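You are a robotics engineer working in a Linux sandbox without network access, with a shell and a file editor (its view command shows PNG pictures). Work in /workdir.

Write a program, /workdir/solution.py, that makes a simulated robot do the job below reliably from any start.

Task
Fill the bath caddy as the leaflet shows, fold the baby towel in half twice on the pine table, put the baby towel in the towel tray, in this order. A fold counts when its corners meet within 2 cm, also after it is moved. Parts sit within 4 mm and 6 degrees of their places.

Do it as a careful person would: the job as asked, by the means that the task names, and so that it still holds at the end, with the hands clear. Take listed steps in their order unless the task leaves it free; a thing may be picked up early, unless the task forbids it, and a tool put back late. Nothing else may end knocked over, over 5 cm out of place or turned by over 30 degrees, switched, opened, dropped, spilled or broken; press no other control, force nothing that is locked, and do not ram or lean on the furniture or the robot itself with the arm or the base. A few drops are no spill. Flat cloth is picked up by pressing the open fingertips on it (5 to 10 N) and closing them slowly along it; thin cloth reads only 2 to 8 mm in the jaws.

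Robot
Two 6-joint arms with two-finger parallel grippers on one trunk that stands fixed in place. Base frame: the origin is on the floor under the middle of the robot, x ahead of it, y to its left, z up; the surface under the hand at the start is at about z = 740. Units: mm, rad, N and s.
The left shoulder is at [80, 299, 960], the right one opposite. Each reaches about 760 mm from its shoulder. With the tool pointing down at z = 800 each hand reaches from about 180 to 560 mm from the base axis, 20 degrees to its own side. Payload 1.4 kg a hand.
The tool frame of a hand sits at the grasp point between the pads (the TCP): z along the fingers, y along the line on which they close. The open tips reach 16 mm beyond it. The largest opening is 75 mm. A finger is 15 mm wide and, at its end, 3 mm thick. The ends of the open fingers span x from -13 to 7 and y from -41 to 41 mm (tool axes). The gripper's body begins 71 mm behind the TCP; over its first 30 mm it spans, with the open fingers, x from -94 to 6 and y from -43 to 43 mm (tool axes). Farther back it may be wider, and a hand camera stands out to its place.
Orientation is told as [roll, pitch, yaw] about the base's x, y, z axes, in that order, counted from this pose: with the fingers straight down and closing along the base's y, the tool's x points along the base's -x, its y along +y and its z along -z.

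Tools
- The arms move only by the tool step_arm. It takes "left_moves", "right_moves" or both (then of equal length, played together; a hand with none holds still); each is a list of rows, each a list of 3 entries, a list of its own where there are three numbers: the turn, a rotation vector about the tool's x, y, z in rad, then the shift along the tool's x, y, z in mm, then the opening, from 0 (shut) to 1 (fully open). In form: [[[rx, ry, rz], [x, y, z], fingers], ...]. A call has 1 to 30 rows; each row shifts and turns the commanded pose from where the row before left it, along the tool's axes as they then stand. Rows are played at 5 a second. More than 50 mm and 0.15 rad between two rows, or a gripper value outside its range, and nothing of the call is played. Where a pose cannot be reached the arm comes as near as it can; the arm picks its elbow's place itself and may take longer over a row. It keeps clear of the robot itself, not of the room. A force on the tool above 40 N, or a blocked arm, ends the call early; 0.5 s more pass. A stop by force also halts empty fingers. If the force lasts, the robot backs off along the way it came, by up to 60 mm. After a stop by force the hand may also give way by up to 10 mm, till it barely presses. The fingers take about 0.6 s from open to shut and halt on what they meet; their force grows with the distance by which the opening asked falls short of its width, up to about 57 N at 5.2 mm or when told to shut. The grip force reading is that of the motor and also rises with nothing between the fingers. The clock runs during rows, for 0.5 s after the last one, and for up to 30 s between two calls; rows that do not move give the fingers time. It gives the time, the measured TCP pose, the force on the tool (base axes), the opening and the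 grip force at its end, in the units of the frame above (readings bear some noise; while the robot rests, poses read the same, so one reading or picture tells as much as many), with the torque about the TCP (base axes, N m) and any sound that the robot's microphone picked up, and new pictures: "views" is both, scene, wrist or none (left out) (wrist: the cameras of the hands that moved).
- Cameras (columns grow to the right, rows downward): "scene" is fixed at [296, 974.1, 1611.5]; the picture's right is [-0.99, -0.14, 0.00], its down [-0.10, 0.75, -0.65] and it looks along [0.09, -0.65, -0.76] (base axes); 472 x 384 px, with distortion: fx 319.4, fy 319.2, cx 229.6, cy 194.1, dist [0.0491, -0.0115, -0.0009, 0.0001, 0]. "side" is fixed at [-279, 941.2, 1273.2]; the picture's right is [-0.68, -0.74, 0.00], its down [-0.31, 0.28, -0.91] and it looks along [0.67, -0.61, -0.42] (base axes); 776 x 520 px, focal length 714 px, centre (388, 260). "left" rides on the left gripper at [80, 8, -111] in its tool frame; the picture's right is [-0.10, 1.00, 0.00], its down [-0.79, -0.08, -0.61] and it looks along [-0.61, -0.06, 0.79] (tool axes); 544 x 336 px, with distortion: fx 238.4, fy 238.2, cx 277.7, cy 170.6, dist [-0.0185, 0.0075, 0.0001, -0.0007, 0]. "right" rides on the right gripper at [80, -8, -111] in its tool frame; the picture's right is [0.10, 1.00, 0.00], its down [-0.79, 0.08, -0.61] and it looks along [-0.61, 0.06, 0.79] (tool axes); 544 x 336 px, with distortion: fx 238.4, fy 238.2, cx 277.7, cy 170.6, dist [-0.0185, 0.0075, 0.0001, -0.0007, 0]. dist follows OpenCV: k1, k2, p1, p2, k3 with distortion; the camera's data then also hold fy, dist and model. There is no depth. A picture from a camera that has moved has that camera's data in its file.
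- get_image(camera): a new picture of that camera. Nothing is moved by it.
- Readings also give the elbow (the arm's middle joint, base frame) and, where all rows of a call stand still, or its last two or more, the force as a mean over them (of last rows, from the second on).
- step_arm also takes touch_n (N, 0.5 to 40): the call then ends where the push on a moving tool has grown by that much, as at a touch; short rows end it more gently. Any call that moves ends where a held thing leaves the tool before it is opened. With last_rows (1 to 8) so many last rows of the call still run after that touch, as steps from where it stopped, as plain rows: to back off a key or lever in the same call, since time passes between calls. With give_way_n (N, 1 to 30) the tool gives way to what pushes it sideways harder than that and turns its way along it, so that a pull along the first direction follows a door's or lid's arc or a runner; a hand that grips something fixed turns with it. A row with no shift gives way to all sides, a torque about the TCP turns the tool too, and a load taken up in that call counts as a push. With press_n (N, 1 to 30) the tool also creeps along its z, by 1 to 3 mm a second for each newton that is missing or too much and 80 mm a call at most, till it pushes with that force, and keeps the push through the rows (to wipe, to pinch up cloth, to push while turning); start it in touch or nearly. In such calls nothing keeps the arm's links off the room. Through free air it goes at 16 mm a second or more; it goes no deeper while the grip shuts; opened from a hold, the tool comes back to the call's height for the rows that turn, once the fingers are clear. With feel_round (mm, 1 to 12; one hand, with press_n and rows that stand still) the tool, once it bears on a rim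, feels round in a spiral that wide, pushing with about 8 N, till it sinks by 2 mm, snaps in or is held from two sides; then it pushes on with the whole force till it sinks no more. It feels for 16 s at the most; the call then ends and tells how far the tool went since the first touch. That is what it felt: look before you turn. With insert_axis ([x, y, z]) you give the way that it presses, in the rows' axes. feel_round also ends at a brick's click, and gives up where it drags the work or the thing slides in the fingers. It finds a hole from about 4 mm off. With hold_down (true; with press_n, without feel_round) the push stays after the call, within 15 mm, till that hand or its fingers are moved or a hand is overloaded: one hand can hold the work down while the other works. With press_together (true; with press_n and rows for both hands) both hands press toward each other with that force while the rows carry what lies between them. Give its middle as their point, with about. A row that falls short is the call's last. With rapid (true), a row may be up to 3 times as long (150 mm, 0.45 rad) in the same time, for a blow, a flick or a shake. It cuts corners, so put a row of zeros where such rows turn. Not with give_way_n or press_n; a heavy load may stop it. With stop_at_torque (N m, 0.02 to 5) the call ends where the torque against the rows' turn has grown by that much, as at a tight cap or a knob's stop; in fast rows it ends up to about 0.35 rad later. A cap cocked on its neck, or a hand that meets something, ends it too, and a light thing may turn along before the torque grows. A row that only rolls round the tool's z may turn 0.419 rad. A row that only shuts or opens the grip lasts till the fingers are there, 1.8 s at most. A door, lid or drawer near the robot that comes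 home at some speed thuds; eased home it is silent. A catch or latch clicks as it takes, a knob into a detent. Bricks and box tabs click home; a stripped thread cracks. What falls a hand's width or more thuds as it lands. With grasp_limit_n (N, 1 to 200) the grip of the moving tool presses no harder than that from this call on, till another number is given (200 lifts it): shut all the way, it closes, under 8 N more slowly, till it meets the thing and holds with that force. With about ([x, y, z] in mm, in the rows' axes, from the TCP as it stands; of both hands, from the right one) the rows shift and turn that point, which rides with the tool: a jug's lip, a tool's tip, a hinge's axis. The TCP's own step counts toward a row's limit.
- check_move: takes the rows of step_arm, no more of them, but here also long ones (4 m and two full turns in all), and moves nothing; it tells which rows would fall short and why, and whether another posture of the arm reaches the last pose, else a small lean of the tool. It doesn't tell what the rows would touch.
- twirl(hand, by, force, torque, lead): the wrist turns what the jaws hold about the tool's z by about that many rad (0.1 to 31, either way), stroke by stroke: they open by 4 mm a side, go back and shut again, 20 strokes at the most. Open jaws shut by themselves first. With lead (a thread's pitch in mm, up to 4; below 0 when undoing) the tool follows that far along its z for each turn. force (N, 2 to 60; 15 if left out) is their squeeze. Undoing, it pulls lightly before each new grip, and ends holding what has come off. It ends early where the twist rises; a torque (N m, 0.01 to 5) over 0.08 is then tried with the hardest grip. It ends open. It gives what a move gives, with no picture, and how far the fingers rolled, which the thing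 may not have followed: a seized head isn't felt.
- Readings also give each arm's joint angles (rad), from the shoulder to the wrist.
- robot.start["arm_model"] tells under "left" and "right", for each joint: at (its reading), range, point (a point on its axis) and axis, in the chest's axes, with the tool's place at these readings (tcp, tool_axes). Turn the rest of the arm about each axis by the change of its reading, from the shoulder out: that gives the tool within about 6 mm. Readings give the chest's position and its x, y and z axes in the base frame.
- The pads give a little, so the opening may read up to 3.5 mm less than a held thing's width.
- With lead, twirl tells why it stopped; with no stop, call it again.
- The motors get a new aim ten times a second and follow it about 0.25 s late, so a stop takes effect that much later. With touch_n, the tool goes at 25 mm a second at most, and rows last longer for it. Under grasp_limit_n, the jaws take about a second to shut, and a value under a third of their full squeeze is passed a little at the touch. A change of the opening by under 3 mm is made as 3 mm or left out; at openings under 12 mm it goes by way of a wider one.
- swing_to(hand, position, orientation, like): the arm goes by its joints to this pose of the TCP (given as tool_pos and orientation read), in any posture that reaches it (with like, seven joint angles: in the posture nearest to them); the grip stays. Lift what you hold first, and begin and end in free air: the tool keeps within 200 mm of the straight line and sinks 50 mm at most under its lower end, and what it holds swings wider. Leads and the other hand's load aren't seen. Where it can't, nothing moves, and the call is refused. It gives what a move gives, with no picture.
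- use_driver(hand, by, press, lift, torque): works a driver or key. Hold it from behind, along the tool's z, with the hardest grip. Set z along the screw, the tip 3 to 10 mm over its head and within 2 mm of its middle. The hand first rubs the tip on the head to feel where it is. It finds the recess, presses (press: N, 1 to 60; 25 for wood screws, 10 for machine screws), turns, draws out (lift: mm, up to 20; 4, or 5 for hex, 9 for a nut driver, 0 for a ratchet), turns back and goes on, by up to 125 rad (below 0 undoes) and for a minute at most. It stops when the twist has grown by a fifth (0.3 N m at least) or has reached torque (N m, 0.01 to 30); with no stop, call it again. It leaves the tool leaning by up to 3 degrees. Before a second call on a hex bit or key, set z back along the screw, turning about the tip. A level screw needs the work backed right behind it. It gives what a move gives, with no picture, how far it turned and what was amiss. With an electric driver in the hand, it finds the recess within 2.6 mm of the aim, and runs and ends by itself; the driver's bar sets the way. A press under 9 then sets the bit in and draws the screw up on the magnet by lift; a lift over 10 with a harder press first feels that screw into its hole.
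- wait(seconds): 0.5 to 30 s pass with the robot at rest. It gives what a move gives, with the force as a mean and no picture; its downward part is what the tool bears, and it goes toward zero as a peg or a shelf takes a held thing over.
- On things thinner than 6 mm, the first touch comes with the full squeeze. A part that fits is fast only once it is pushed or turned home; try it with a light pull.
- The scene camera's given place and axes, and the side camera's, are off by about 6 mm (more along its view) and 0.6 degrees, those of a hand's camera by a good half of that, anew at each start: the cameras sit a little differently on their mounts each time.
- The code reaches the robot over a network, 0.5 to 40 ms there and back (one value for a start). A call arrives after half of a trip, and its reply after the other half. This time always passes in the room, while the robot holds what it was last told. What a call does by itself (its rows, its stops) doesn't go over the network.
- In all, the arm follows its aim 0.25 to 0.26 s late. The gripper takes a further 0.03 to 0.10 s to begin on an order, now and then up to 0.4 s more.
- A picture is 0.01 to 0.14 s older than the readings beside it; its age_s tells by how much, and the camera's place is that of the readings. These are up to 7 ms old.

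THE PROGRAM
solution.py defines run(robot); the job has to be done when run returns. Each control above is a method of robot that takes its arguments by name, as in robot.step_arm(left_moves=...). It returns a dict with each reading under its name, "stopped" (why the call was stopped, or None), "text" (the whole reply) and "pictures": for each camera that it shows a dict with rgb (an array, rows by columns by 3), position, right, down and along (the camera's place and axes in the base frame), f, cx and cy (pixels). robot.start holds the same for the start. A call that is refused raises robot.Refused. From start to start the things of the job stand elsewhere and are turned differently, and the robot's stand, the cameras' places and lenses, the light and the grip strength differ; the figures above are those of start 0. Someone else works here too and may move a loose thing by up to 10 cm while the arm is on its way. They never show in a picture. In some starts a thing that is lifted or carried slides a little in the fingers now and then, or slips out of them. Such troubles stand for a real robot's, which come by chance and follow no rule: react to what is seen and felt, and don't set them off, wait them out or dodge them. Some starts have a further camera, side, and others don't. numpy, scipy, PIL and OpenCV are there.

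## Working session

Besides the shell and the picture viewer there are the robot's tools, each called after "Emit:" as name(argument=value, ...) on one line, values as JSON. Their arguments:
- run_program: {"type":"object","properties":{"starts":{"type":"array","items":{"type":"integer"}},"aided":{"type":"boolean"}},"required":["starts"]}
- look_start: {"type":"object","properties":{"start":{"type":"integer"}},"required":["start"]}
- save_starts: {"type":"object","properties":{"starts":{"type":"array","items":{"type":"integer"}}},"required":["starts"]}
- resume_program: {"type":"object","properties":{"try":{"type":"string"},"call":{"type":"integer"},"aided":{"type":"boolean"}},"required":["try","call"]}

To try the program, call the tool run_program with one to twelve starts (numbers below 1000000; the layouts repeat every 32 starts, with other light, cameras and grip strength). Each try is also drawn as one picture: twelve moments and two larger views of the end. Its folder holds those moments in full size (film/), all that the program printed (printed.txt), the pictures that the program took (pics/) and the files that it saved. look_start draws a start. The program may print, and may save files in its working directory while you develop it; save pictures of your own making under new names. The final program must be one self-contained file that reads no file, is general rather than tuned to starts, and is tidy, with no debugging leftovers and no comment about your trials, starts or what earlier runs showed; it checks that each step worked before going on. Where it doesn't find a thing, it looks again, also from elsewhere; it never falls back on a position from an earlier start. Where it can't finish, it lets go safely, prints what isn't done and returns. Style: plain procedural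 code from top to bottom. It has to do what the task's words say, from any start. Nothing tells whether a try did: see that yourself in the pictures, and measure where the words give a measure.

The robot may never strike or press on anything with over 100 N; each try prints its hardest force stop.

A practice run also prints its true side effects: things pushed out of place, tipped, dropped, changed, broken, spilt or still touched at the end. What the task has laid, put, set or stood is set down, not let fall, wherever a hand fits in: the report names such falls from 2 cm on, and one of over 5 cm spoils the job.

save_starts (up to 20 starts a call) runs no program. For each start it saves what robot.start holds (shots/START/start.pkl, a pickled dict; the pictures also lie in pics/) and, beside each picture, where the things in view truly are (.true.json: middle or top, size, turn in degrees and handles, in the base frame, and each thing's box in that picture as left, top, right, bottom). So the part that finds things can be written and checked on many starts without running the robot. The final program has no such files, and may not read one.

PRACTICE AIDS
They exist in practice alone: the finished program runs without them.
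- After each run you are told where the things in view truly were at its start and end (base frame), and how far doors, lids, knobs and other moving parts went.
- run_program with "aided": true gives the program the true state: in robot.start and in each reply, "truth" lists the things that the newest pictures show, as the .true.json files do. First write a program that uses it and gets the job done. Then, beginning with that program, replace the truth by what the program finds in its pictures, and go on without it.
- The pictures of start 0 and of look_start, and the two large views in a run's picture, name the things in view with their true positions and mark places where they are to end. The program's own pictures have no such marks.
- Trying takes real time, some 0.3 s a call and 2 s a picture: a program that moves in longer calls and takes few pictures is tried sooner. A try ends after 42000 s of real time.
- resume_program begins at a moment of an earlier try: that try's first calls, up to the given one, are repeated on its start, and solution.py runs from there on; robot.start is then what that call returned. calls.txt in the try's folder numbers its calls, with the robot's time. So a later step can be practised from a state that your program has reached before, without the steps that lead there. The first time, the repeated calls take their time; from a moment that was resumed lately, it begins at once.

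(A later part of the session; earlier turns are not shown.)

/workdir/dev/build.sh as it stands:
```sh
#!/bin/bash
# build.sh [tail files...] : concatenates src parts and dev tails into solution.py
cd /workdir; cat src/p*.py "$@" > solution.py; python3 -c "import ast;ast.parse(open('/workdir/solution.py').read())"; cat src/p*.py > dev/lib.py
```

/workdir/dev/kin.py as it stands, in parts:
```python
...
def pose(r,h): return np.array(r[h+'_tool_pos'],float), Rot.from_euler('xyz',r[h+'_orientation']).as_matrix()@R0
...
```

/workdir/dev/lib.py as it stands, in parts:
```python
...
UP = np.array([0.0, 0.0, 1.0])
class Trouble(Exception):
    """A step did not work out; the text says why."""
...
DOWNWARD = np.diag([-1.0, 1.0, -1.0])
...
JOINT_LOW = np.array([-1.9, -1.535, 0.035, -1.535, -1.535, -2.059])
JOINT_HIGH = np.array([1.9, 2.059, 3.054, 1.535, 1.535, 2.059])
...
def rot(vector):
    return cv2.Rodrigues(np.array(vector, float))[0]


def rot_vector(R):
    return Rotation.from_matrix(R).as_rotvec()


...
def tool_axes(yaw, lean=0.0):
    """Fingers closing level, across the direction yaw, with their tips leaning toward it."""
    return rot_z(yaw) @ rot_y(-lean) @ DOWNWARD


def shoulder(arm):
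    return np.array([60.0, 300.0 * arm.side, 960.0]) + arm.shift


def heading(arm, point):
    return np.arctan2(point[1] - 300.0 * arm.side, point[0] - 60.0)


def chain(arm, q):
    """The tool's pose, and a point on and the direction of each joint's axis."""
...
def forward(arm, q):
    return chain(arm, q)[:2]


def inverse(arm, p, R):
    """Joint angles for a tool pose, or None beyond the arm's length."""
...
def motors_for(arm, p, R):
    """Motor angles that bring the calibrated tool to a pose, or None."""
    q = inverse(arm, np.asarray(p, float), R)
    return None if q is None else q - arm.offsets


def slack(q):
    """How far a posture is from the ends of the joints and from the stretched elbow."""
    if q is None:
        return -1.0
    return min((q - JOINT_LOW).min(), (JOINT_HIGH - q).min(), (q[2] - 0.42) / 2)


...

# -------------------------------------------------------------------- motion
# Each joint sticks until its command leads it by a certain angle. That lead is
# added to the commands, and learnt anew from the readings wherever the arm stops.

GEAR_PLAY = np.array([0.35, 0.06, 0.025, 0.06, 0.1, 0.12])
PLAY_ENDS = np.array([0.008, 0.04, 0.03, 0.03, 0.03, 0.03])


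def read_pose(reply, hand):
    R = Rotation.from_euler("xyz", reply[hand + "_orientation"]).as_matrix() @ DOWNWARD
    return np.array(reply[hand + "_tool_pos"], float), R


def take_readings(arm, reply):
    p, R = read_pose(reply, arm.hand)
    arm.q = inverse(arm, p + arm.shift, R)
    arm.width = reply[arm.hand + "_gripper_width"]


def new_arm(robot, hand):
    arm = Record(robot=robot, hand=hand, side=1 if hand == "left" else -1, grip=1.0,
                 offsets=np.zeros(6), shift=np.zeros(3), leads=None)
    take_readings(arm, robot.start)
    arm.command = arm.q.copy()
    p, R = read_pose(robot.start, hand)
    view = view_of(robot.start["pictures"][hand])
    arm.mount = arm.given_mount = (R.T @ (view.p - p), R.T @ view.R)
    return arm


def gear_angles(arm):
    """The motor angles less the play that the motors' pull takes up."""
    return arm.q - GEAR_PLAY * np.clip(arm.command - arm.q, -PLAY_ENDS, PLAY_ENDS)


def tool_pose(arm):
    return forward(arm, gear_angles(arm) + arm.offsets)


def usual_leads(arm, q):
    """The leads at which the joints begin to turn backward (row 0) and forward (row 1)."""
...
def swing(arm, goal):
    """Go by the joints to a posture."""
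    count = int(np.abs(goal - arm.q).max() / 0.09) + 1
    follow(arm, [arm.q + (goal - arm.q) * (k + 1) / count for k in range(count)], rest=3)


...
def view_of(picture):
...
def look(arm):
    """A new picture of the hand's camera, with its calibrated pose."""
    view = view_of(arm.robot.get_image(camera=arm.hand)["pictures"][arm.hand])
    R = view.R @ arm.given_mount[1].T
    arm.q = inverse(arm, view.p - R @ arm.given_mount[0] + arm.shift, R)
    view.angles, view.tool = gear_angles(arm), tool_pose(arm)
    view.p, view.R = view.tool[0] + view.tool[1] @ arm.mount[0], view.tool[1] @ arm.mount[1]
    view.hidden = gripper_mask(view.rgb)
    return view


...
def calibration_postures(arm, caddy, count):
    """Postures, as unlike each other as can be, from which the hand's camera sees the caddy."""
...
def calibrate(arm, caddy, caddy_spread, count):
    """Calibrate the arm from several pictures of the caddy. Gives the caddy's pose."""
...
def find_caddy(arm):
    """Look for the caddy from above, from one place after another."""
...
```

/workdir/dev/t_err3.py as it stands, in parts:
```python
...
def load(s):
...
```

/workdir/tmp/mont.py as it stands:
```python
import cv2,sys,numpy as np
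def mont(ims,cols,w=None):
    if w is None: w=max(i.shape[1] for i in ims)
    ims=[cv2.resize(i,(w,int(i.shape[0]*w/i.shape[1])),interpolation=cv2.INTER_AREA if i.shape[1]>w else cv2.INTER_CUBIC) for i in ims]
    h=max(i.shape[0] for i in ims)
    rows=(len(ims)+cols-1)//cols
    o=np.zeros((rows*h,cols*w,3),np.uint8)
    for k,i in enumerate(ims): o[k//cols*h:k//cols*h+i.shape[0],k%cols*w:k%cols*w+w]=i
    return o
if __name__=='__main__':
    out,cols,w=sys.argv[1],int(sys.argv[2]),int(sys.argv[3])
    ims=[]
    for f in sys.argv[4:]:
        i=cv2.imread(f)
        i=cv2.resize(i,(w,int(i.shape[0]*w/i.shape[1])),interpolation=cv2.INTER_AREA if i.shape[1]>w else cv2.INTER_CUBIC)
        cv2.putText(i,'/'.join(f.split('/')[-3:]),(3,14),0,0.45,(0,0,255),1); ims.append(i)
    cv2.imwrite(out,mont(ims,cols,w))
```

View /workdir/tmp/a.png

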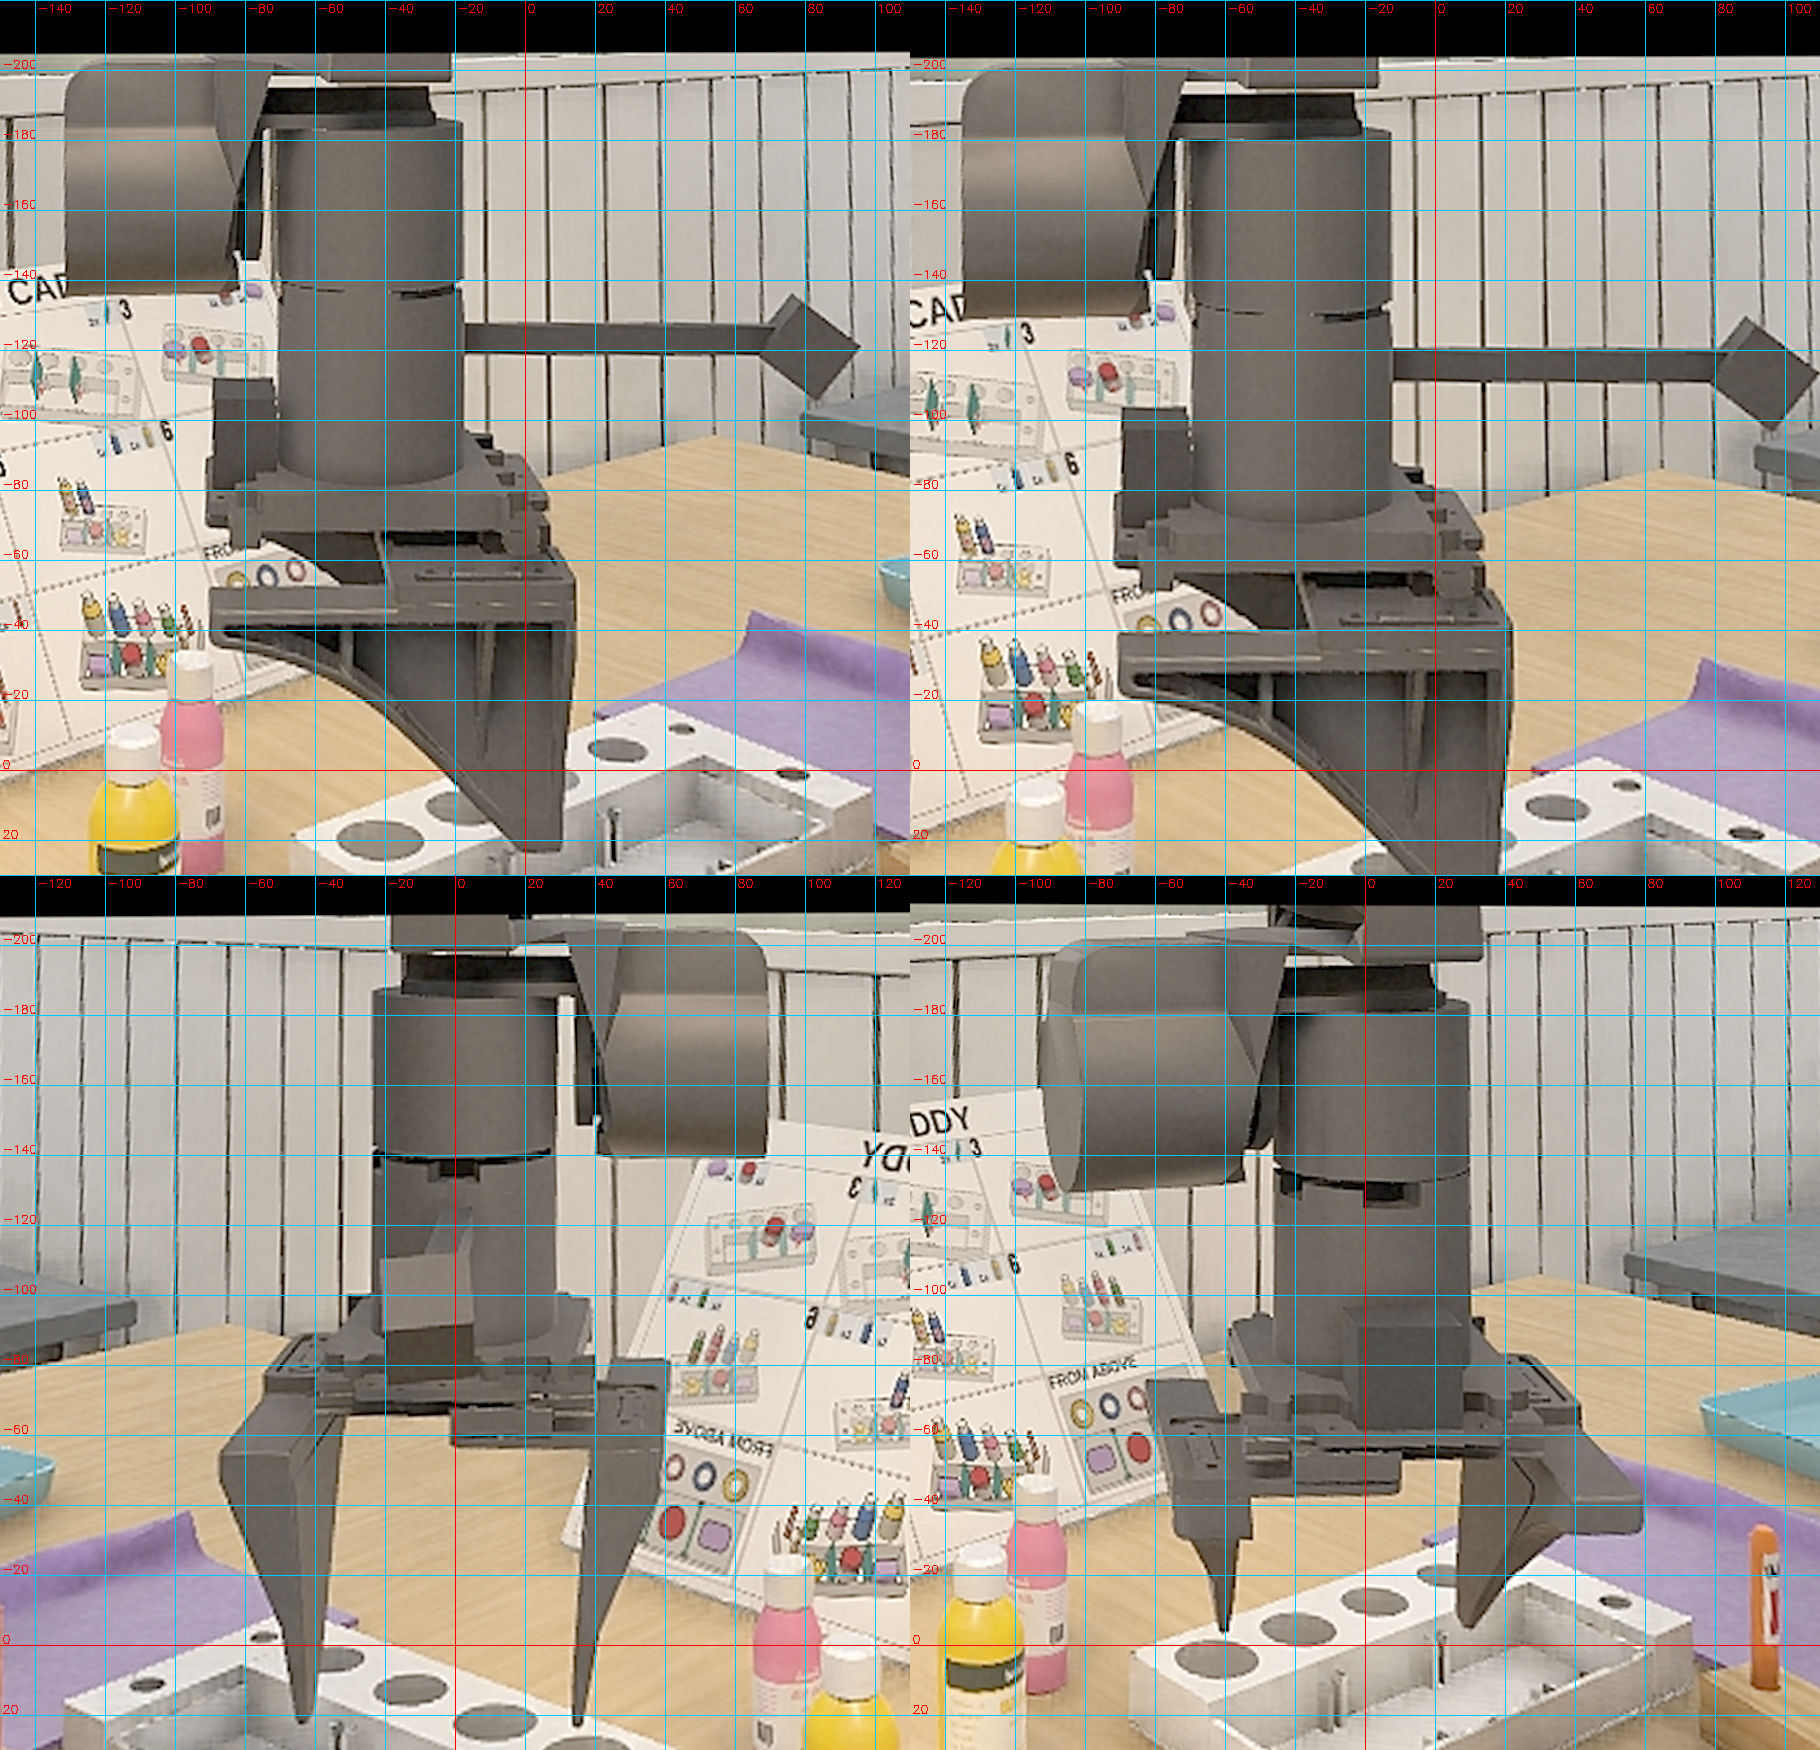

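```bash
cd /workdir
cat > dev/tail_nudge.py <<'EOF'

import pickle,time
np.set_printoptions(precision=1,suppress=True,linewidth=220)
def run(robot):
    f=open('log.txt','w');P=lambda *a:print(*a,file=f,flush=True)
    L,Rt=new_arm(robot,'left'),new_arm(robot,'right')
    swing(Rt,motors_for(Rt,[300,-330,1000],tool_axes(0,.1)))
    swing(L,motors_for(L,[350,400,1000],tool_axes(0.78,.5)))
    def meas():
        ps=[]
        for k in range(3):
            r=robot.step_arm(left_moves=[[[0,0,0],[20,20,-20],1],[[.1,0,0],[0,0,0],1],[[0,.1,0],[0,0,0],1],[[0,0,.1],[0,0,0],1],[[0,0,0],[0,0,0],1],[[0,0,-.1],[0,0,0],1],[[0,-.1,0],[0,0,0],1],[[-.1,0,0],[0,0,0],1],[[0,0,0],[-20,-20,20],1],[[0,0,0],[0,0,0],1],[[0,0,0],[0,0,0],1]])
            ps.append(read_pose(r,'left'))
        return np.mean([p for p,R in ps],0),Rotation.from_matrix([R for p,R in ps]).mean().as_matrix()
    a=meas()
    for row in [[[0,0,0],[.04,.06,.149],1],[[0,0,0],[-1.04,-.06,-.149],1],[[.00009,.00011,.00029],[0,0,0],1],[[-.00004,-.00026,-.00064],[0,0,0],1],[[-.00004,-.00026,-.00064],[0.5,.3,.2],1]]:
        n=4 if abs(row[1][0])>.4 else 10
        for k in range(n): robot.step_arm(left_moves=[row]*30)
        b=meas();P(row,a[1].T@(b[0]-a[0])/n/30*1e3,(b[0]-a[0])/n/30*1e3,rot_vector(a[1].T@b[1])/n/30*1e6);a=b
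EOF
dev/build.sh dev/tail_nudge.py
```

```text
(no output)
```

Emit:
run_program(starts=[2], aided=true)

```text
start 2: the program ran to its end; ended at 305 s after 58 calls; force stops 0; side effects: none; picture: runs/013_start2/film.png
truly, at the start (base frame, mm): bath caddy middle [464.0, 318.0, 760.0], turned -92.0 degrees; bath foam bottle middle [516.0, 555.0, 802.0], turned -66.0 degrees; shampoo bottle middle [469.0, 700.0, 799.0], turned 146.0 degrees; body milk bottle middle [608.0, 455.0, 794.0], turned -162.0 degrees; massage oil bottle middle [320.0, 694.0, 789.0], turned 178.0 degrees; caddy divider middle [361.0, 597.0, 769.0], turned -87.0 degrees; caddy divider middle [364.0, 545.0, 769.0], turned -87.0 degrees; baby soap middle [285.0, 625.0, 752.0], turned -90.0 degrees; cream jar middle [309.0, 470.0, 763.0], turned -91.0 degrees; little duck middle [300.0, 370.0, 764.0], turned 152.0 degrees; baby hairbrush middle [275.0, 222.0, 805.0], turned -104.0 degrees; bath thermometer middle [336.0, 210.0, 797.0], turned -104.0 degrees; baby towel middle [433.0, 31.0, 745.0], its own corners [[263.0, 159.0, 743.0], [266.0, -101.0, 743.0], [602.0, -75.0, 743.0], [602.0, 152.0, 743.0]], 94% lying open; pine table top [595.0, 200.0, 740.0], turned -90.0 degrees; towel tray top [483.0, -239.0, 744.0], turned -100.0 degrees; slotted block middle [363.0, 571.0, 750.0], turned -87.0 degrees
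truly, at the end (base frame, mm): bath caddy middle [464.0, 318.0, 760.0], turned -92.0 degrees; bath foam bottle middle [516.0, 555.0, 802.0], turned -66.0 degrees; shampoo bottle middle [469.0, 700.0, 799.0], turned 146.0 degrees; body milk bottle middle [608.0, 455.0, 794.0], turned -162.0 degrees; massage oil bottle middle [320.0, 694.0, 789.0], turned 178.0 degrees; caddy divider middle [361.0, 597.0, 769.0], turned -87.0 degrees; caddy divider middle [364.0, 545.0, 769.0], turned -87.0 degrees; baby soap middle [285.0, 625.0, 752.0], turned -90.0 degrees; cream jar middle [309.0, 470.0, 763.0], turned -91.0 degrees; little duck middle [300.0, 370.0, 764.0], turned 152.0 degrees; baby hairbrush middle [275.0, 222.0, 805.0], turned -104.0 degrees; bath thermometer middle [336.0, 210.0, 797.0], turned -104.0 degrees; baby towel middle [433.0, 31.0, 745.0], its own corners [[263.0, 159.0, 743.0], [266.0, -101.0, 743.0], [602.0, -75.0, 743.0], [602.0, 152.0, 743.0]], 94% lying open; pine table top [595.0, 200.0, 740.0], turned -90.0 degrees; towel tray top [483.0, -239.0, 744.0], turned -100.0 degrees; slotted block middle [363.0, 571.0, 750.0], turned -87.0 degrees
```

```bash
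cd /workdir; cat runs/013_start2/log.txt
```

```text
[[0, 0, 0], [0.04, 0.06, 0.149], 1] [ 1.2 97.2 95. ] [-37.8 100.1 -83.8] [16.1  1.1 -1. ]
[[0, 0, 0], [-1.04, -0.06, -0.149], 1] [-1030.7  -104.7  -148.6] [663.6 516.9 622.8] [  64.1 -138.9   -8.9]
[[9e-05, 0.00011, 0.00029], [0, 0, 0], 1] [ 2.4 -1.2 -5.2] [-2.4 -4.1  3.3] [177.3 187.3 346. ]
[[-4e-05, -0.00026, -0.00064], [0, 0, 0], 1] [-10.6  -0.    3.6] [8.8 6.9 1.4] [   2.1 -209.2 -699.8]
[[-4e-05, -0.00026, -0.00064], [0.5, 0.3, 0.2], 1] [554.2 293.7 220.8] [-430.  -122.2 -492.2] [ -51.5  -59.9 -713.1]
```

```bash
cd /workdir; python3 - <<'EOF'
s=open('src/p1_arm.py').read()
i=s.index('# -------------------------------------------------------------------- motion')
s=s[:i]+'''# -------------------------------------------------------------------- motion
# A joint sticks until its command leads it by a certain angle. That lead is added
# to the commands, and trimmed from the readings wherever the arm stops in free air.

GEAR_PLAY = np.array([0.35, 0.06, 0.025, 0.06, 0.1, 0.12])
PLAY_ENDS = np.array([0.008, 0.04, 0.03, 0.03, 0.03, 0.03])
STIFFNESS = np.array([80e3, 80e3, 80e3, 10e3, 10e3, 10e3])
RUN_IN = np.array([0.005, 0.008, 0.008, 0.008, 0.008, 0.008])
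ROW_UNITS = np.repeat([np.radians(0.01), 0.1], 3)


def read_pose(reply, hand):
    R = Rotation.from_euler("xyz", reply[hand + "_orientation"]).as_matrix() @ DOWNWARD
    return np.array(reply[hand + "_tool_pos"], float), R


def take_readings(arm, reply):
    p, R = read_pose(reply, arm.hand)
    q = inverse(arm, p + arm.shift, R)
    arm.q = arm.q if q is None else q
    arm.width = reply[arm.hand + "_gripper_width"]


def new_arm(robot, hand):
    arm = Record(robot=robot, hand=hand, side=1 if hand == "left" else -1, grip=1.0, q=None,
                 offsets=np.zeros(6), shift=np.zeros(3), trim=np.zeros((2, 6)), remainder=np.zeros(6))
    take_readings(arm, robot.start)
    arm.command = arm.q.copy()
    p, R = read_pose(robot.start, hand)
    view = view_of(robot.start["pictures"][hand])
    arm.mount = arm.given_mount = (R.T @ (view.p - p), R.T @ view.R)
    return arm


def gear_angles(arm):
    """The motor angles less the play that the motors' pull takes up."""
    return arm.q - GEAR_PLAY * np.clip(arm.command - arm.q, -PLAY_ENDS, PLAY_ENDS)


def tool_pose(arm):
    return forward(arm, gear_angles(arm) + arm.offsets)


def leads(arm, q):
    """The leads at which the joints begin to turn backward (row 0) and forward (row 1)."""
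    reach = np.linalg.norm((chain(arm, q)[2][4] - shoulder(arm))[:2])
    band = np.array([6.5, 6 + 0.048 * reach, 16.5, 18, 16, 13]) * 1e-3
    middle = np.array([0, -4, 0, -1, 0, 0]) * 1e-3
    return np.array([middle - band, middle + band]) + arm.trim


def row_between(arm, a, b, grip):
    """The row from one joint command to another; what its rounding loses is carried over."""
    (pa, Ra), (pb, Rb) = forward(arm, a), forward(arm, b)
    wanted = np.r_[rot_vector(Ra.T @ Rb), Ra.T @ (pb - pa)] + arm.remainder
    row = np.round(wanted / ROW_UNITS) * ROW_UNITS
    arm.remainder = wanted - row
    return [row[:3].tolist(), row[3:].tolist(), float(grip)]


def play(tracks, **options):
    """Send joint commands. A track is (arm, commands, openings); all are equally long."""
    arms = [track[0] for track in tracks]
    rows, sent = [], [[arm.command for arm in arms]]
    for k in range(len(tracks[0][1])):
        starts, goals = sent[-1], [np.clip(track[1][k], JOINT_LOW + 0.002, JOINT_HIGH - 0.002) for track in tracks]
        parts = 1
        for arm, a, b in zip(arms, starts, goals):
            (pa, Ra), (pb, Rb) = forward(arm, a), forward(arm, b)
            parts = max(parts, int(np.linalg.norm(pb - pa) / 44) + 1, int(np.linalg.norm(rot_vector(Ra.T @ Rb)) / 0.13) + 1)
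        for n in range(parts):
            sent.append([a + (b - a) * (n + 1) / parts for a, b in zip(starts, goals)])
            rows.append([row_between(arm, a, b, track[2][k]) for arm, a, b, track in zip(arms, sent[-2], sent[-1], tracks)])
    for first in range(0, len(rows), 30):
        last = min(first + 30, len(rows))
        reply = arms[0].robot.step_arm(**{arm.hand + "_moves": [row[i] for row in rows[first:last]]
                                          for i, arm in enumerate(arms)}, **options)
        for i, arm in enumerate(arms):
            take_readings(arm, reply)
            arm.command, arm.grip = sent[last][i], rows[last - 1][i][2]
        if reply["stopped"]:
            for arm in arms:
                arm.command = arm.q.copy()
            raise Trouble("the arm was stopped: " + str(reply["stopped"]))
    return reply


def with_leads(arm, postures):
    """Commands that make the joints follow a list of postures, and each joint's last run in one direction."""
    lead, at, run, commands = arm.command - arm.q, arm.q.copy(), np.zeros(6), []
    for q in postures:
        step = np.where(np.abs(q - at) > 0.0012, q - at, 0)
        backward, onward = leads(arm, q)
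        lead = np.where(step > 0, onward, np.where(step < 0, backward, lead))
        run = np.where(run * step < 0, step, run + step)
        at = at + step
        commands.append(at + lead)
    return commands, run


def follow(*tracks, rest=1, learn=0.25, **options):
    """Run (arm, postures) tracks together and come to rest; learn is 0 where the tool may touch something."""
    plans = [(arm, *with_leads(arm, postures)) for arm, postures in tracks]
    reply = play([(arm, commands + commands[-1:] * rest, [arm.grip] * (len(commands) + rest))
                  for arm, commands, _ in plans], **options)
    for (arm, postures), (_, _, run) in zip(tracks, plans):
        for j in np.flatnonzero(np.abs(run) > 0.9 * RUN_IN):
            arm.trim[int(run[j] > 0), j] += learn * np.clip(postures[-1][j] - arm.q[j], -0.02, 0.02)
        arm.trim = arm.trim.clip(-0.03, 0.03)
    return reply


def line(arm, start, end, step, about=np.zeros(3), count=None):
    """Postures on the straight way between two tool poses; about is the tool's point that goes straight."""
    (pa, Ra), (pb, Rb) = start, end
    a, b = pa + Ra @ about, np.asarray(pb, float) + Rb @ about
    turn = rot_vector(Ra.T @ Rb)
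    count = count or int(max(np.linalg.norm(b - a) / step, np.linalg.norm(turn) / (step * 0.004))) + 1
    postures = []
    for k in range(1, count + 1):
        R = Ra @ rot(turn * k / count)
        postures.append(motors_for(arm, a + (b - a) * k / count - R @ about, R))
    if min(slack(q) for q in postures) < -0.03:
        raise Trouble("a pose is out of reach")
    return postures


def run_in(arm, p, R, back, rows=4):
    """Postures that come to a pose from p + back so that every joint ends turning one known way."""
    goal, start = motors_for(arm, p, R), motors_for(arm, p + back, R)
    if goal is None or start is None:
        raise Trouble("a pose is out of reach")
    way = np.where(np.abs(goal - start) > 0.002, np.sign(goal - start), np.where(goal >= arm.q, 1, -1))
    span = way * np.maximum(np.abs(goal - start), RUN_IN)
    return [goal - span * k / rows for k in (rows, *range(rows, -1, -1))]


def move(arm, p, R, back=None, within=2.0, tries=4, step=30.0, about=np.zeros(3)):
    """Go straight to a pose. With back, arrive from that offset, again and again till the tool's
    point about is within so many mm. Gives the error left."""
    p = np.asarray(p, float)
    if back is None:
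        follow((arm, line(arm, tool_pose(arm), (p, R), step, about)))
    for attempt in range(0 if back is None else tries):
        way = line(arm, tool_pose(arm), (p + back, R), step, about)[:-1]
        follow((arm, way + run_in(arm, p, R, back)), learn=0.6)
        if np.linalg.norm(miss(arm, p, R, about)) < within:
            break
    return miss(arm, p, R, about)


def miss(arm, p, R, about=np.zeros(3)):
    """The way from where the tool's point about is to where a pose puts it."""
    at, axes = tool_pose(arm)
    return p - at + (R - axes) @ about


def joint_line(start, goal, step=0.09):
    count = int(np.abs(goal - start).max() / step) + 1
    return [start + (goal - start) * (k + 1) / count for k in range(count)]


def swing(arm, goal):
    """Go by the joints to a posture."""
    follow((arm, joint_line(arm.q, goal)), rest=3, learn=0.15)


def pushing(arm, q, force, about):
    """What to add to a command so that the tool's point about pushes with a force."""
    p, R, points, axes = chain(arm, q + arm.offsets)
    return np.cross(axes, p + R @ about - points) @ force / STIFFNESS


def set_fingers(arm, opening, rows=1, **options):
    """Go to an opening in mm, evenly over so many rows."""
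    grips = np.linspace(min(arm.grip, max(arm.width, opening) / 75), opening / 75, rows + 1)[1:].clip(0, 1)
    return play([(arm, [arm.command] * (rows + 1), [*grips, grips[-1]])], **options)
'''
open('src/p1_arm.py','w').write(s)
s=open('src/p2_cam.py').read()
s=s.replace('''    view = view_of(arm.robot.get_image(camera=arm.hand)["pictures"][arm.hand])
    R = view.R @ arm.given_mount[1].T
    arm.q = inverse(arm, view.p - R @ arm.given_mount[0] + arm.shift, R)
''','''    take_readings(arm, arm.robot.wait(seconds=0.5))
    view = view_of(arm.robot.get_image(camera=arm.hand)["pictures"][arm.hand])
''')
open('src/p2_cam.py','w').write(s)
EOF
cat > dev/common.py <<'EOF'

import pickle,time,sys,json
sys.path.insert(0,'/workdir/tmp')
np.set_printoptions(precision=1,suppress=True,linewidth=220)
_f=open('log.txt','w')
def P(*a): print(*a,file=_f,flush=True)
def TR(robot,cam='scene'):
    r=robot.get_image(camera=cam);return {t['name']:t for t in r['truth']}
def save_state(robot,L,Rt,extra=None):
    pickle.dump(([{k:v for k,v in vars(a).items() if k!='robot'} for a in(L,Rt)],extra),open('state.pkl','wb'))
def load_state(robot,path):
    d,extra=pickle.load(open(path,'rb'));return Record(robot=robot,**d[0]),Record(robot=robot,**d[1]),extra
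def setup(robot):
    L,Rt=new_arm(robot,'left'),new_arm(robot,'right')
    swing(Rt,motors_for(Rt,[300,-330,1000],tool_axes(0,.1)))
    cad=find_caddy(L);cad=calibrate(L,cad,[100,100,300],8);P('L',L.offsets*1e3,L.shift,L.mount[0],L.trim*1e3,cad[0])
    swing(L,motors_for(L,[200,600,1000],tool_axes(1.1,0)))
    c2=calibrate(Rt,cad,[.5,.5,2],7);P('R',Rt.offsets*1e3,Rt.shift,Rt.mount[0],Rt.trim*1e3,c2[0])
    swing(Rt,motors_for(Rt,[300,-330,1000],tool_axes(0,.1)))
    return L,Rt,cad
EOF
cat > dev/tail_x.py <<'EOF'
def run(robot):
    L,Rt,cad=setup(robot)
    rng=np.random.default_rng(0)
    for arm in (L,Rt):
      for k in range(6):
        p=np.array([rng.uniform(300,520),arm.side*rng.uniform(150,400),rng.uniform(900,950)]);R=tool_axes(heading(arm,p)+rng.uniform(-.5,.5),rng.uniform(.3,.5))
        swing(arm,motors_for(arm,p+30*UP,R));P([move(arm,p,R,12*UP,tries=1) for i in range(3)],rot_vector(R@tool_pose(arm)[1].T)*1e3)
      P(arm.trim*1e3)
    swing(L,motors_for(L,[300,330,1000],tool_axes(0,.1)));swing(Rt,motors_for(Rt,[300,-330,1000],tool_axes(0,.1)))
    save_state(robot,L,Rt,cad)
EOF
dev/build.sh dev/common.py dev/tail_x.py; python3 - <<'EOF'
import sys;sys.path[:0]=['/workdir/dev']
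from lib import *
for c in [(464,318),(609,425),(409,210),(560,380)]:
    arm=Record(side=-1,shift=np.zeros(3),offsets=np.zeros(6),mount=(np.array([80,-8,-111.]),None));arm.q=motors_for(arm,[300,-330,1000],tool_axes(0,.1))
    qs=calibration_postures(arm,(np.r_[c,740.],np.eye(3)),11);print(c,len(qs));print(np.round(qs,2))
EOF
```

```text
(464, 318) 11
[[ 0.68  0.63  1.28  0.61 -0.54  0.02]
 [ 0.96  0.4   1.38  0.7  -0.05 -0.23]
 [ 1.31  0.3   1.85  0.23  0.49 -0.3 ]
 [ 0.99  0.23  1.99  0.05  0.   -0.85]
 [ 0.72  0.36  1.85  0.13 -0.43 -1.28]
 [ 0.71  0.6   1.24  0.69 -0.45 -1.52]
 [ 1.22  0.74  1.26  0.45  0.39 -1.03]
 [ 0.64  0.4   1.8   0.17 -0.59  0.51]
 [ 0.95  0.36  1.85  0.06 -0.08  0.79]
 [ 0.81  0.72  1.29  0.39 -0.32  1.12]
 [ 1.08  0.7   1.3   0.4   0.21  1.35]]
(609, 425) 0
[]
(409, 210) 11
[[ 0.73  0.15  1.67  0.77 -0.33  0.52]
 [ 0.76  0.67  1.27  0.69 -0.32  0.85]
 [ 1.02  0.57  1.35  0.7   0.15  1.29]
 [ 0.48  0.01  2.26  0.17 -0.68  0.38]
 [ 0.94  0.12  2.08  0.16 -0.05  0.36]
 [ 1.31  0.55  1.46  0.65  0.52 -0.35]
 [ 1.04  0.3   1.31  1.05  0.11 -1.1 ]
 [ 0.63  0.41  1.45  0.84 -0.49 -1.43]
 [ 1.02 -0.17  2.14  0.43  0.09 -1.21]
 [ 0.65 -0.15  2.24  0.32 -0.38 -1.5 ]
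 [ 1.35  0.05  2.22  0.15  0.52 -0.59]]
(560, 380) 11
[[ 0.65  0.75  1.21  0.4  -0.54  0.26]
 [ 0.86  0.54  1.48  0.26 -0.16  0.52]
 [ 0.74  0.71  1.29  0.29 -0.37  1.11]
 [ 0.94  0.75  1.29  0.21  0.01  1.11]
 [ 0.82  0.57  1.42  0.33 -0.2  -0.24]
 [ 0.99  0.59  1.32  0.43  0.1  -0.67]
 [ 1.01  0.57  1.54  0.13  0.13 -0.75]
 [ 1.14  0.62  1.45  0.22  0.37 -1.12]
 [ 0.88  0.65  1.42  0.2  -0.1  -1.29]
 [ 0.72  0.75  1.24  0.33 -0.39 -1.24]
 [ 1.19  0.69  1.27  0.4   0.44 -0.35]]
```

Emit:
run_program(starts=[25], aided=true)

```text
start 25: the program ran to its end; ended at 190 s after 101 calls; force stops 0; side effects: none; picture: runs/014_start25/film.png
truly, at the start (base frame, mm): bath caddy middle [460.0, 357.0, 760.0], turned -90.0 degrees; bath foam bottle middle [581.0, 558.0, 802.0], turned -120.0 degrees; shampoo bottle middle [576.0, 716.0, 799.0], turned 52.0 degrees; body milk bottle middle [488.0, 585.0, 794.0], turned -94.0 degrees; massage oil bottle middle [309.0, 473.0, 789.0], turned -41.0 degrees; caddy divider middle [315.0, 609.0, 769.0], turned -94.0 degrees; caddy divider middle [312.0, 557.0, 769.0], turned -94.0 degrees; baby soap middle [601.0, 391.0, 752.0], turned 79.0 degrees; cream jar middle [418.0, 559.0, 763.0], turned 146.0 degrees; little duck middle [319.0, 399.0, 764.0], turned 127.0 degrees; baby hairbrush middle [263.0, 208.0, 805.0], turned -88.0 degrees; bath thermometer middle [325.0, 213.0, 797.0], turned -88.0 degrees; baby towel middle [391.0, 52.0, 745.0], its own corners [[223.0, 182.0, 743.0], [222.0, -77.0, 743.0], [558.0, -57.0, 743.0], [562.0, 170.0, 743.0]], 96% lying open; pine table top [595.0, 200.0, 740.0], turned -90.0 degrees; towel tray top [354.0, -211.0, 744.0], turned -96.0 degrees; brush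 block middle [294.0, 212.0, 756.0], turned -88.0 degrees
truly, at the end (base frame, mm): bath caddy middle [460.0, 357.0, 760.0], turned -90.0 degrees; bath foam bottle middle [581.0, 558.0, 802.0], turned -120.0 degrees; shampoo bottle middle [576.0, 716.0, 799.0], turned 52.0 degrees; body milk bottle middle [488.0, 585.0, 794.0], turned -94.0 degrees; massage oil bottle middle [309.0, 473.0, 789.0], turned -41.0 degrees; caddy divider middle [315.0, 609.0, 769.0], turned -94.0 degrees; caddy divider middle [312.0, 557.0, 769.0], turned -94.0 degrees; baby soap middle [601.0, 391.0, 752.0], turned 79.0 degrees; cream jar middle [418.0, 559.0, 763.0], turned 146.0 degrees; little duck middle [319.0, 399.0, 764.0], turned 127.0 degrees; baby hairbrush middle [263.0, 208.0, 805.0], turned -88.0 degrees; bath thermometer middle [325.0, 213.0, 797.0], turned -88.0 degrees; baby towel middle [391.0, 52.0, 745.0], its own corners [[223.0, 182.0, 743.0], [222.0, -77.0, 743.0], [558.0, -57.0, 743.0], [562.0, 170.0, 743.0]], 96% lying open; pine table top [595.0, 200.0, 740.0], turned -90.0 degrees; towel tray top [354.0, -211.0, 744.0], turned -96.0 degrees; brush block middle [294.0, 212.0, 756.0], turned -88.0 degrees
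```

```bash
cd /workdir; cat runs/014_start25/log.txt; tail -2 runs/014_start25/calls.txt
```

```text
L [ 1.1 -9.2 11.5 15.6 23.9 77.3] [6.3 0.2 1.7] [  81.3    4.5 -109.8] [[-1.2  0.4 -1.8 -0.1  0.3 -1.5]
 [ 0.1  1.  -0.5 -0.6 -0.2  0.6]] [462.6 356.9 740. ]
R [ -8.3  24.3  19.2 -59.8  -9.1  -9.5] [-7.4 -4.7 13.8] [  77.6   -7.8 -110.6] [[ 0.5 -1.3 -5.1 -3.3 -0.6  1.5]
 [-0.5  2.   2.   1.8  2.9 -0.8]] [462.6 357.  740. ]
[array([ 0.9,  2.2, -0.2]), array([ 0.2,  1.7, -1.3]), array([ 1.2, -0.5, -0.4])] [-2.5 -1.2 -2. ]
[array([-0. ,  1.1, -0.4]), array([ 0.3, -0.6,  0.8]), array([-0.3,  0.7, -1.8])] [1.  5.  5.9]
[array([ 0.9, -1.3,  0.8]), array([-1.2, -1.3, -2.7]), array([ 0.3, -0.6, -1. ])] [-0.3  1.9 -1.8]
[array([-1. ,  1.4, -0.4]), array([ 0.1,  1.8, -0.8]), array([0.4, 1.7, 0. ])] [ 1.  -1.6  3.6]
[array([-0.1, -0.2,  0.3]), array([ 1. ,  1.3, -0.9]), array([-0. ,  0.6, -0.7])] [ 1.7 -2.9 -3.3]
[array([ 0.5,  0.1, -0.3]), array([ 0.6, -1.1,  0.7]), array([-0.1, -0.3, -0.1])] [1.1 4.2 0.7]
[[ 5.   1.7 -3.9 -0.9  1.  -1.5]
 [-2.8  0.7 -2.2  1.  -2.4  2.4]]
[array([ 0.9,  2. , -0. ]), array([0. , 1.3, 0.3]), array([ 0.3,  2.1, -1.2])] [2.4 0.4 7.1]
[array([-0.5, -1.3, -0.4]), array([ 0.3, -0.7,  0.9]), array([-0.1, -0.6, -0.6])] [ 0.1  0.1 -1.8]
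[array([-0.5,  1. , -0.9]), array([ 0.3,  0.8, -1.7]), array([-0.2,  1. , -0.1])] [-0.7 -1.   3. ]
[array([-0.5,  0.7, -1.2]), array([-0.1, -0.3, -0.7]), array([0.7, 0.8, 0.6])] [0.5 1.4 4.8]
[array([ 1.1, -2.5, -1. ]), array([ 1. , -1.6, -0.9]), array([ 0.3, -0.8,  0.3])] [-3.9 -6.1 -2.6]
[array([ 0. , -0.4, -0.3]), array([ 0.3, -0.2, -0.5]), array([ 0. , -0.2,  0. ])] [-2.7  0.6 -5.3]
[[-1.2 -0.3 -3.3 -3.9 -3.2  1.3]
 [-1.6 -1.   2.1 -0.6  1.7 -1.2]]
100 187.7 s step_arm
101 189.9 s step_arm
```

```bash
cd /workdir; sed -i 's/np.flatnonzero(np.abs(run) > 0.9 \* RUN_IN)/np.flatnonzero(np.abs(run) > 0.003)/' src/p1_arm.py
cat >> dev/common.py <<'EOF'
def corners(robot,cam='side'):
    t=TR(robot,cam)['baby towel'];return np.array(t['own_corners'],float)
def jac(arm):
    p,R,points,axes=chain(arm,arm.q);return np.vstack([np.cross(axes,p-points).T,axes.T])
EOF
cat > dev/tail_x.py <<'EOF'
def run(robot):
    L,Rt,cad=load_state(robot,'/workdir/runs/014_start25/state.pkl')
    C=corners(robot);P(C);A=Rt;tip=np.array([1,0,16.])
    set_fingers(A,40)
    R=tool_axes(0,0.);c=C[1]+[2.6,0,0]+[12,28,0];c[2]=743
    p=c-R@tip
    move(A,p+120*UP,R);look(A)
    P(move(A,p+6*UP,R,15*UP));q0=motors_for(A,p,R)
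    base=with_leads(A,[motors_for(A,p+3*UP,R),q0])[0][-1]
    for F in (0,2,4,6,8):
        cmd=base+pushing(A,q0,-F*UP,tip)
        r=play([(A,[cmd]*4,[A.grip]*4)]);P(F,tool_pose(A)[0]+tool_pose(A)[1]@tip-c,r['right_mean force'],r['right_ft_torque'],(A.command-A.q)*1e3,jac(A).T@np.r_[r['right_mean force'],1e3*np.array(r['right_ft_torque'])]/1e3)
    look(A);robot.get_image(camera='side')
    for w in (25,12,0):
        r=set_fingers(A,w,6);P(A.width,r['right_finger_force'],r['right_mean force'],tool_pose(A)[0]+tool_pose(A)[1]@tip-c);look(A)
    P(corners(robot))
    for h in (20,60,120):
        move(A,p+h*UP+[h/4,0,0],R,step=10);P(A.width,corners(robot));look(A)
EOF
dev/build.sh dev/common.py dev/tail_x.py
```

```text
(no output)
```

Emit:
resume_program(try="014_start25", call=101, aided=true)

```text
start 25: the program crashed; ended at 200 s after 8 calls; force stops 0; side effects: bp towel is still touched; picture: runs/015_start25/film.png
truly, at the start (base frame, mm): bath caddy middle [460.0, 357.0, 760.0], turned -90.0 degrees; bath foam bottle middle [581.0, 558.0, 802.0], turned -120.0 degrees; shampoo bottle middle [576.0, 716.0, 799.0], turned 52.0 degrees; body milk bottle middle [488.0, 585.0, 794.0], turned -94.0 degrees; massage oil bottle middle [309.0, 473.0, 789.0], turned -41.0 degrees; caddy divider middle [315.0, 609.0, 769.0], turned -94.0 degrees; caddy divider middle [312.0, 557.0, 769.0], turned -94.0 degrees; baby soap middle [601.0, 391.0, 752.0], turned 79.0 degrees; cream jar middle [418.0, 559.0, 763.0], turned 146.0 degrees; little duck middle [319.0, 399.0, 764.0], turned 127.0 degrees; baby hairbrush middle [263.0, 208.0, 805.0], turned -88.0 degrees; bath thermometer middle [325.0, 213.0, 797.0], turned -88.0 degrees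; baby towel middle [391.0, 52.0, 745.0], its own corners [[223.0, 182.0, 743.0], [222.0, -77.0, 743.0], [558.0, -57.0, 743.0], [562.0, 170.0, 743.0]], 96% lying open; pine table top [595.0, 200.0, 740.0], turned -90.0 degrees; towel tray top [354.0, -211.0, 744.0], turned -96.0 degrees; brush block middle [294.0, 212.0, 756.0], turned -88.0 degrees
truly, at the end (base frame, mm): bath caddy middle [460.0, 357.0, 760.0], turned -90.0 degrees; bath foam bottle middle [581.0, 558.0, 802.0], turned -120.0 degrees; shampoo bottle middle [576.0, 716.0, 799.0], turned 52.0 degrees; body milk bottle middle [488.0, 585.0, 794.0], turned -94.0 degrees; massage oil bottle middle [309.0, 473.0, 789.0], turned -41.0 degrees; caddy divider middle [315.0, 609.0, 769.0], turned -94.0 degrees; caddy divider middle [312.0, 557.0, 769.0], turned -94.0 degrees; baby soap middle [601.0, 391.0, 752.0], turned 79.0 degrees; cream jar middle [418.0, 559.0, 763.0], turned 146.0 degrees; little duck middle [319.0, 399.0, 764.0], turned 127.0 degrees; baby hairbrush middle [263.0, 208.0, 805.0], turned -88.0 degrees; bath thermometer middle [325.0, 213.0, 797.0], turned -88.0 degrees; baby towel middle [391.0, 52.0, 744.0], its own corners [[223.0, 182.0, 743.0], [223.0, -77.0, 743.0], [558.0, -57.0, 743.0], [562.0, 170.0, 743.0]], 96% lying open; pine table top [595.0, 200.0, 740.0], turned -90.0 degrees; towel tray top [354.0, -211.0, 744.0], turned -96.0 degrees; towel tray middle [354.0, -211.0, 754.0], turned -96.0 degrees
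Traceback (most recent call last):
  File "solution.py", line 607, in run
    r=play([(A,[cmd]*4,[A.grip]*4)]);P(F,tool_pose(A)[0]+tool_pose(A)[1]@tip-c,r['right_mean force'],r['right_ft_torque'],(A.command-A.q)*1e3,jac(A).T@np.r_[r['right_mean force'],1e3*np.array(r['right_ft_torque'])]/1e3)
                                                                               ~^^^^^^^^^^^^^^^^^^^^
KeyError: 'right_mean force'
```

```bash
cd /workdir; python3 - <<'EOF'
s=open('dev/tail_x.py').read()
s=s.replace("r['right_mean force']","r['right_force']").replace("r=play([(A,[cmd]*4,[A.grip]*4)]);","play([(A,[cmd]*2,[A.grip]*2)]);r=robot.wait(seconds=.5);take_readings(A,r);")
open('dev/tail_x.py','w').write(s)
EOF
dev/build.sh dev/common.py dev/tail_x.py
```

```text
(no output)
```

Emit:
resume_program(try="014_start25", call=101, aided=true)

```text
start 25: the program ran to its end; ended at 234 s after 42 calls; force stops 0; side effects: bp towel is still touched; picture: runs/016_start25/film.png
truly, at the start (base frame, mm): bath caddy middle [460.0, 357.0, 760.0], turned -90.0 degrees; bath foam bottle middle [581.0, 558.0, 802.0], turned -120.0 degrees; shampoo bottle middle [576.0, 716.0, 799.0], turned 52.0 degrees; body milk bottle middle [488.0, 585.0, 794.0], turned -94.0 degrees; massage oil bottle middle [309.0, 473.0, 789.0], turned -41.0 degrees; caddy divider middle [315.0, 609.0, 769.0], turned -94.0 degrees; caddy divider middle [312.0, 557.0, 769.0], turned -94.0 degrees; baby soap middle [601.0, 391.0, 752.0], turned 79.0 degrees; cream jar middle [418.0, 559.0, 763.0], turned 146.0 degrees; little duck middle [319.0, 399.0, 764.0], turned 127.0 degrees; baby hairbrush middle [263.0, 208.0, 805.0], turned -88.0 degrees; bath thermometer middle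 [325.0, 213.0, 797.0], turned -88.0 degrees; baby towel middle [391.0, 52.0, 745.0], its own corners [[223.0, 182.0, 743.0], [222.0, -77.0, 743.0], [558.0, -57.0, 743.0], [562.0, 170.0, 743.0]], 96% lying open; pine table top [595.0, 200.0, 740.0], turned -90.0 degrees; towel tray top [354.0, -211.0, 744.0], turned -96.0 degrees; brush block middle [294.0, 212.0, 756.0], turned -88.0 degrees
truly, at the end (base frame, mm): bath caddy middle [460.0, 357.0, 760.0], turned -90.0 degrees; bath foam bottle middle [581.0, 558.0, 802.0], turned -120.0 degrees; shampoo bottle middle [576.0, 716.0, 799.0], turned 52.0 degrees; body milk bottle middle [488.0, 585.0, 794.0], turned -94.0 degrees; massage oil bottle middle [309.0, 473.0, 789.0], turned -41.0 degrees; caddy divider middle [315.0, 609.0, 769.0], turned -94.0 degrees; caddy divider middle [312.0, 557.0, 769.0], turned -94.0 degrees; baby soap middle [601.0, 391.0, 752.0], turned 79.0 degrees; cream jar middle [418.0, 559.0, 763.0], turned 146.0 degrees; little duck middle [319.0, 399.0, 764.0], turned 127.0 degrees; baby hairbrush middle [263.0, 208.0, 805.0], turned -88.0 degrees; bath thermometer middle [325.0, 213.0, 797.0], turned -88.0 degrees; baby towel middle [384.0, 26.0, 771.0], its own corners [[199.0, 92.0, 743.0], [252.0, -48.0, 852.0], [540.0, -90.0, 743.0], [529.0, 166.0, 743.0]], 80% lying open; pine table top [595.0, 200.0, 740.0], turned -90.0 degrees; towel tray top [354.0, -211.0, 744.0], turned -96.0 degrees; towel tray middle [354.0, -211.0, 754.0], turned -96.0 degrees
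```

```bash
cd /workdir; cat > tmp/last.sh <<'EOF'
#!/bin/bash
# last.sh [cols width glob] : log of the newest run and a montage of its pictures
d=$(ls -d /workdir/runs/* | sort | tail -1); echo $d; cat $d/log.txt 2>/dev/null
if [ -n "$1" ]; then cd $d/pics; python3 /workdir/tmp/mont.py /workdir/tmp/a.png $1 $2 $(ls $3 | grep -v '^000_' | tail -${4:-16}); fi
EOF
chmod +x tmp/last.sh; tmp/last.sh 3 600 '*.png' 12
```

```text
/workdir/runs/016_start25
[[223. 182. 743.]
 [222. -77. 743.]
 [558. -57. 743.]
 [562. 170. 743.]]
[ 1.   0.4 -0.7]
0 [-1.3 -0.5  5.3] [-0.1, 0.3, 5.5] [-0.19, -0.01, 0.07] [ -8.1  37.9  10.3 -35.5 -20.   14.1] [ 0.2 -1.5 -0.7  0.3 -0.1 -0.1]
2 [-1.3 -0.4  5.4] [-0.8, 0.2, 4.4] [-0.17, -0.03, 0.08] [ -8.1  45.2  13.7 -41.5 -13.3  14.1] [ 0.3 -1.1 -0.4  0.3 -0.1 -0.1]
4 [-1.4 -0.3  5.5] [-0.8, 1.2, 5.0] [-0.16, 0.0, 0.08] [ -8.1  52.6  17.2 -47.5  -6.6  14.1] [ 0.5 -1.4 -0.8  0.2 -0.3 -0. ]
6 [-1.5 -0.2  5.5] [-0.4, 0.8, 5.1] [-0.21, -0.03, 0.07] [ -8.1  59.9  20.6 -53.5   0.1  14.1] [ 0.3 -1.4 -0.7  0.2 -0.1 -0. ]
8 [-1.5 -0.1  5.5] [-0.3, 1.2, 4.8] [-0.15, 0.03, 0.08] [ -8.1  67.2  24.1 -59.5   6.8  14.1] [ 0.4 -1.4 -0.9  0.1 -0.2 -0. ]
24.3 0.2 [-2.8, -1.3, 4.5] [-1.9  0.8  5.3]
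12.2 0.0 [-1.8, -1.6, 4.4] [-2.2  1.   5.2]
3.5 58.5 [-2.1, -2.0, 5.1] [-2.4  1.   5.2]
[[219. 167. 743.]
 [223. -57. 743.]
 [554. -84. 743.]
 [558. 171. 743.]]
3.5 [[219. 167. 743.]
 [233. -42. 759.]
 [554. -84. 743.]
 [558. 171. 743.]]
3.5 [[216. 150. 743.]
 [240. -45. 795.]
 [554. -86. 743.]
 [554. 172. 743.]]
3.5 [[200.  92. 743.]
 [252. -48. 852.]
 [540. -90. 743.]
 [529. 166. 743.]]
```

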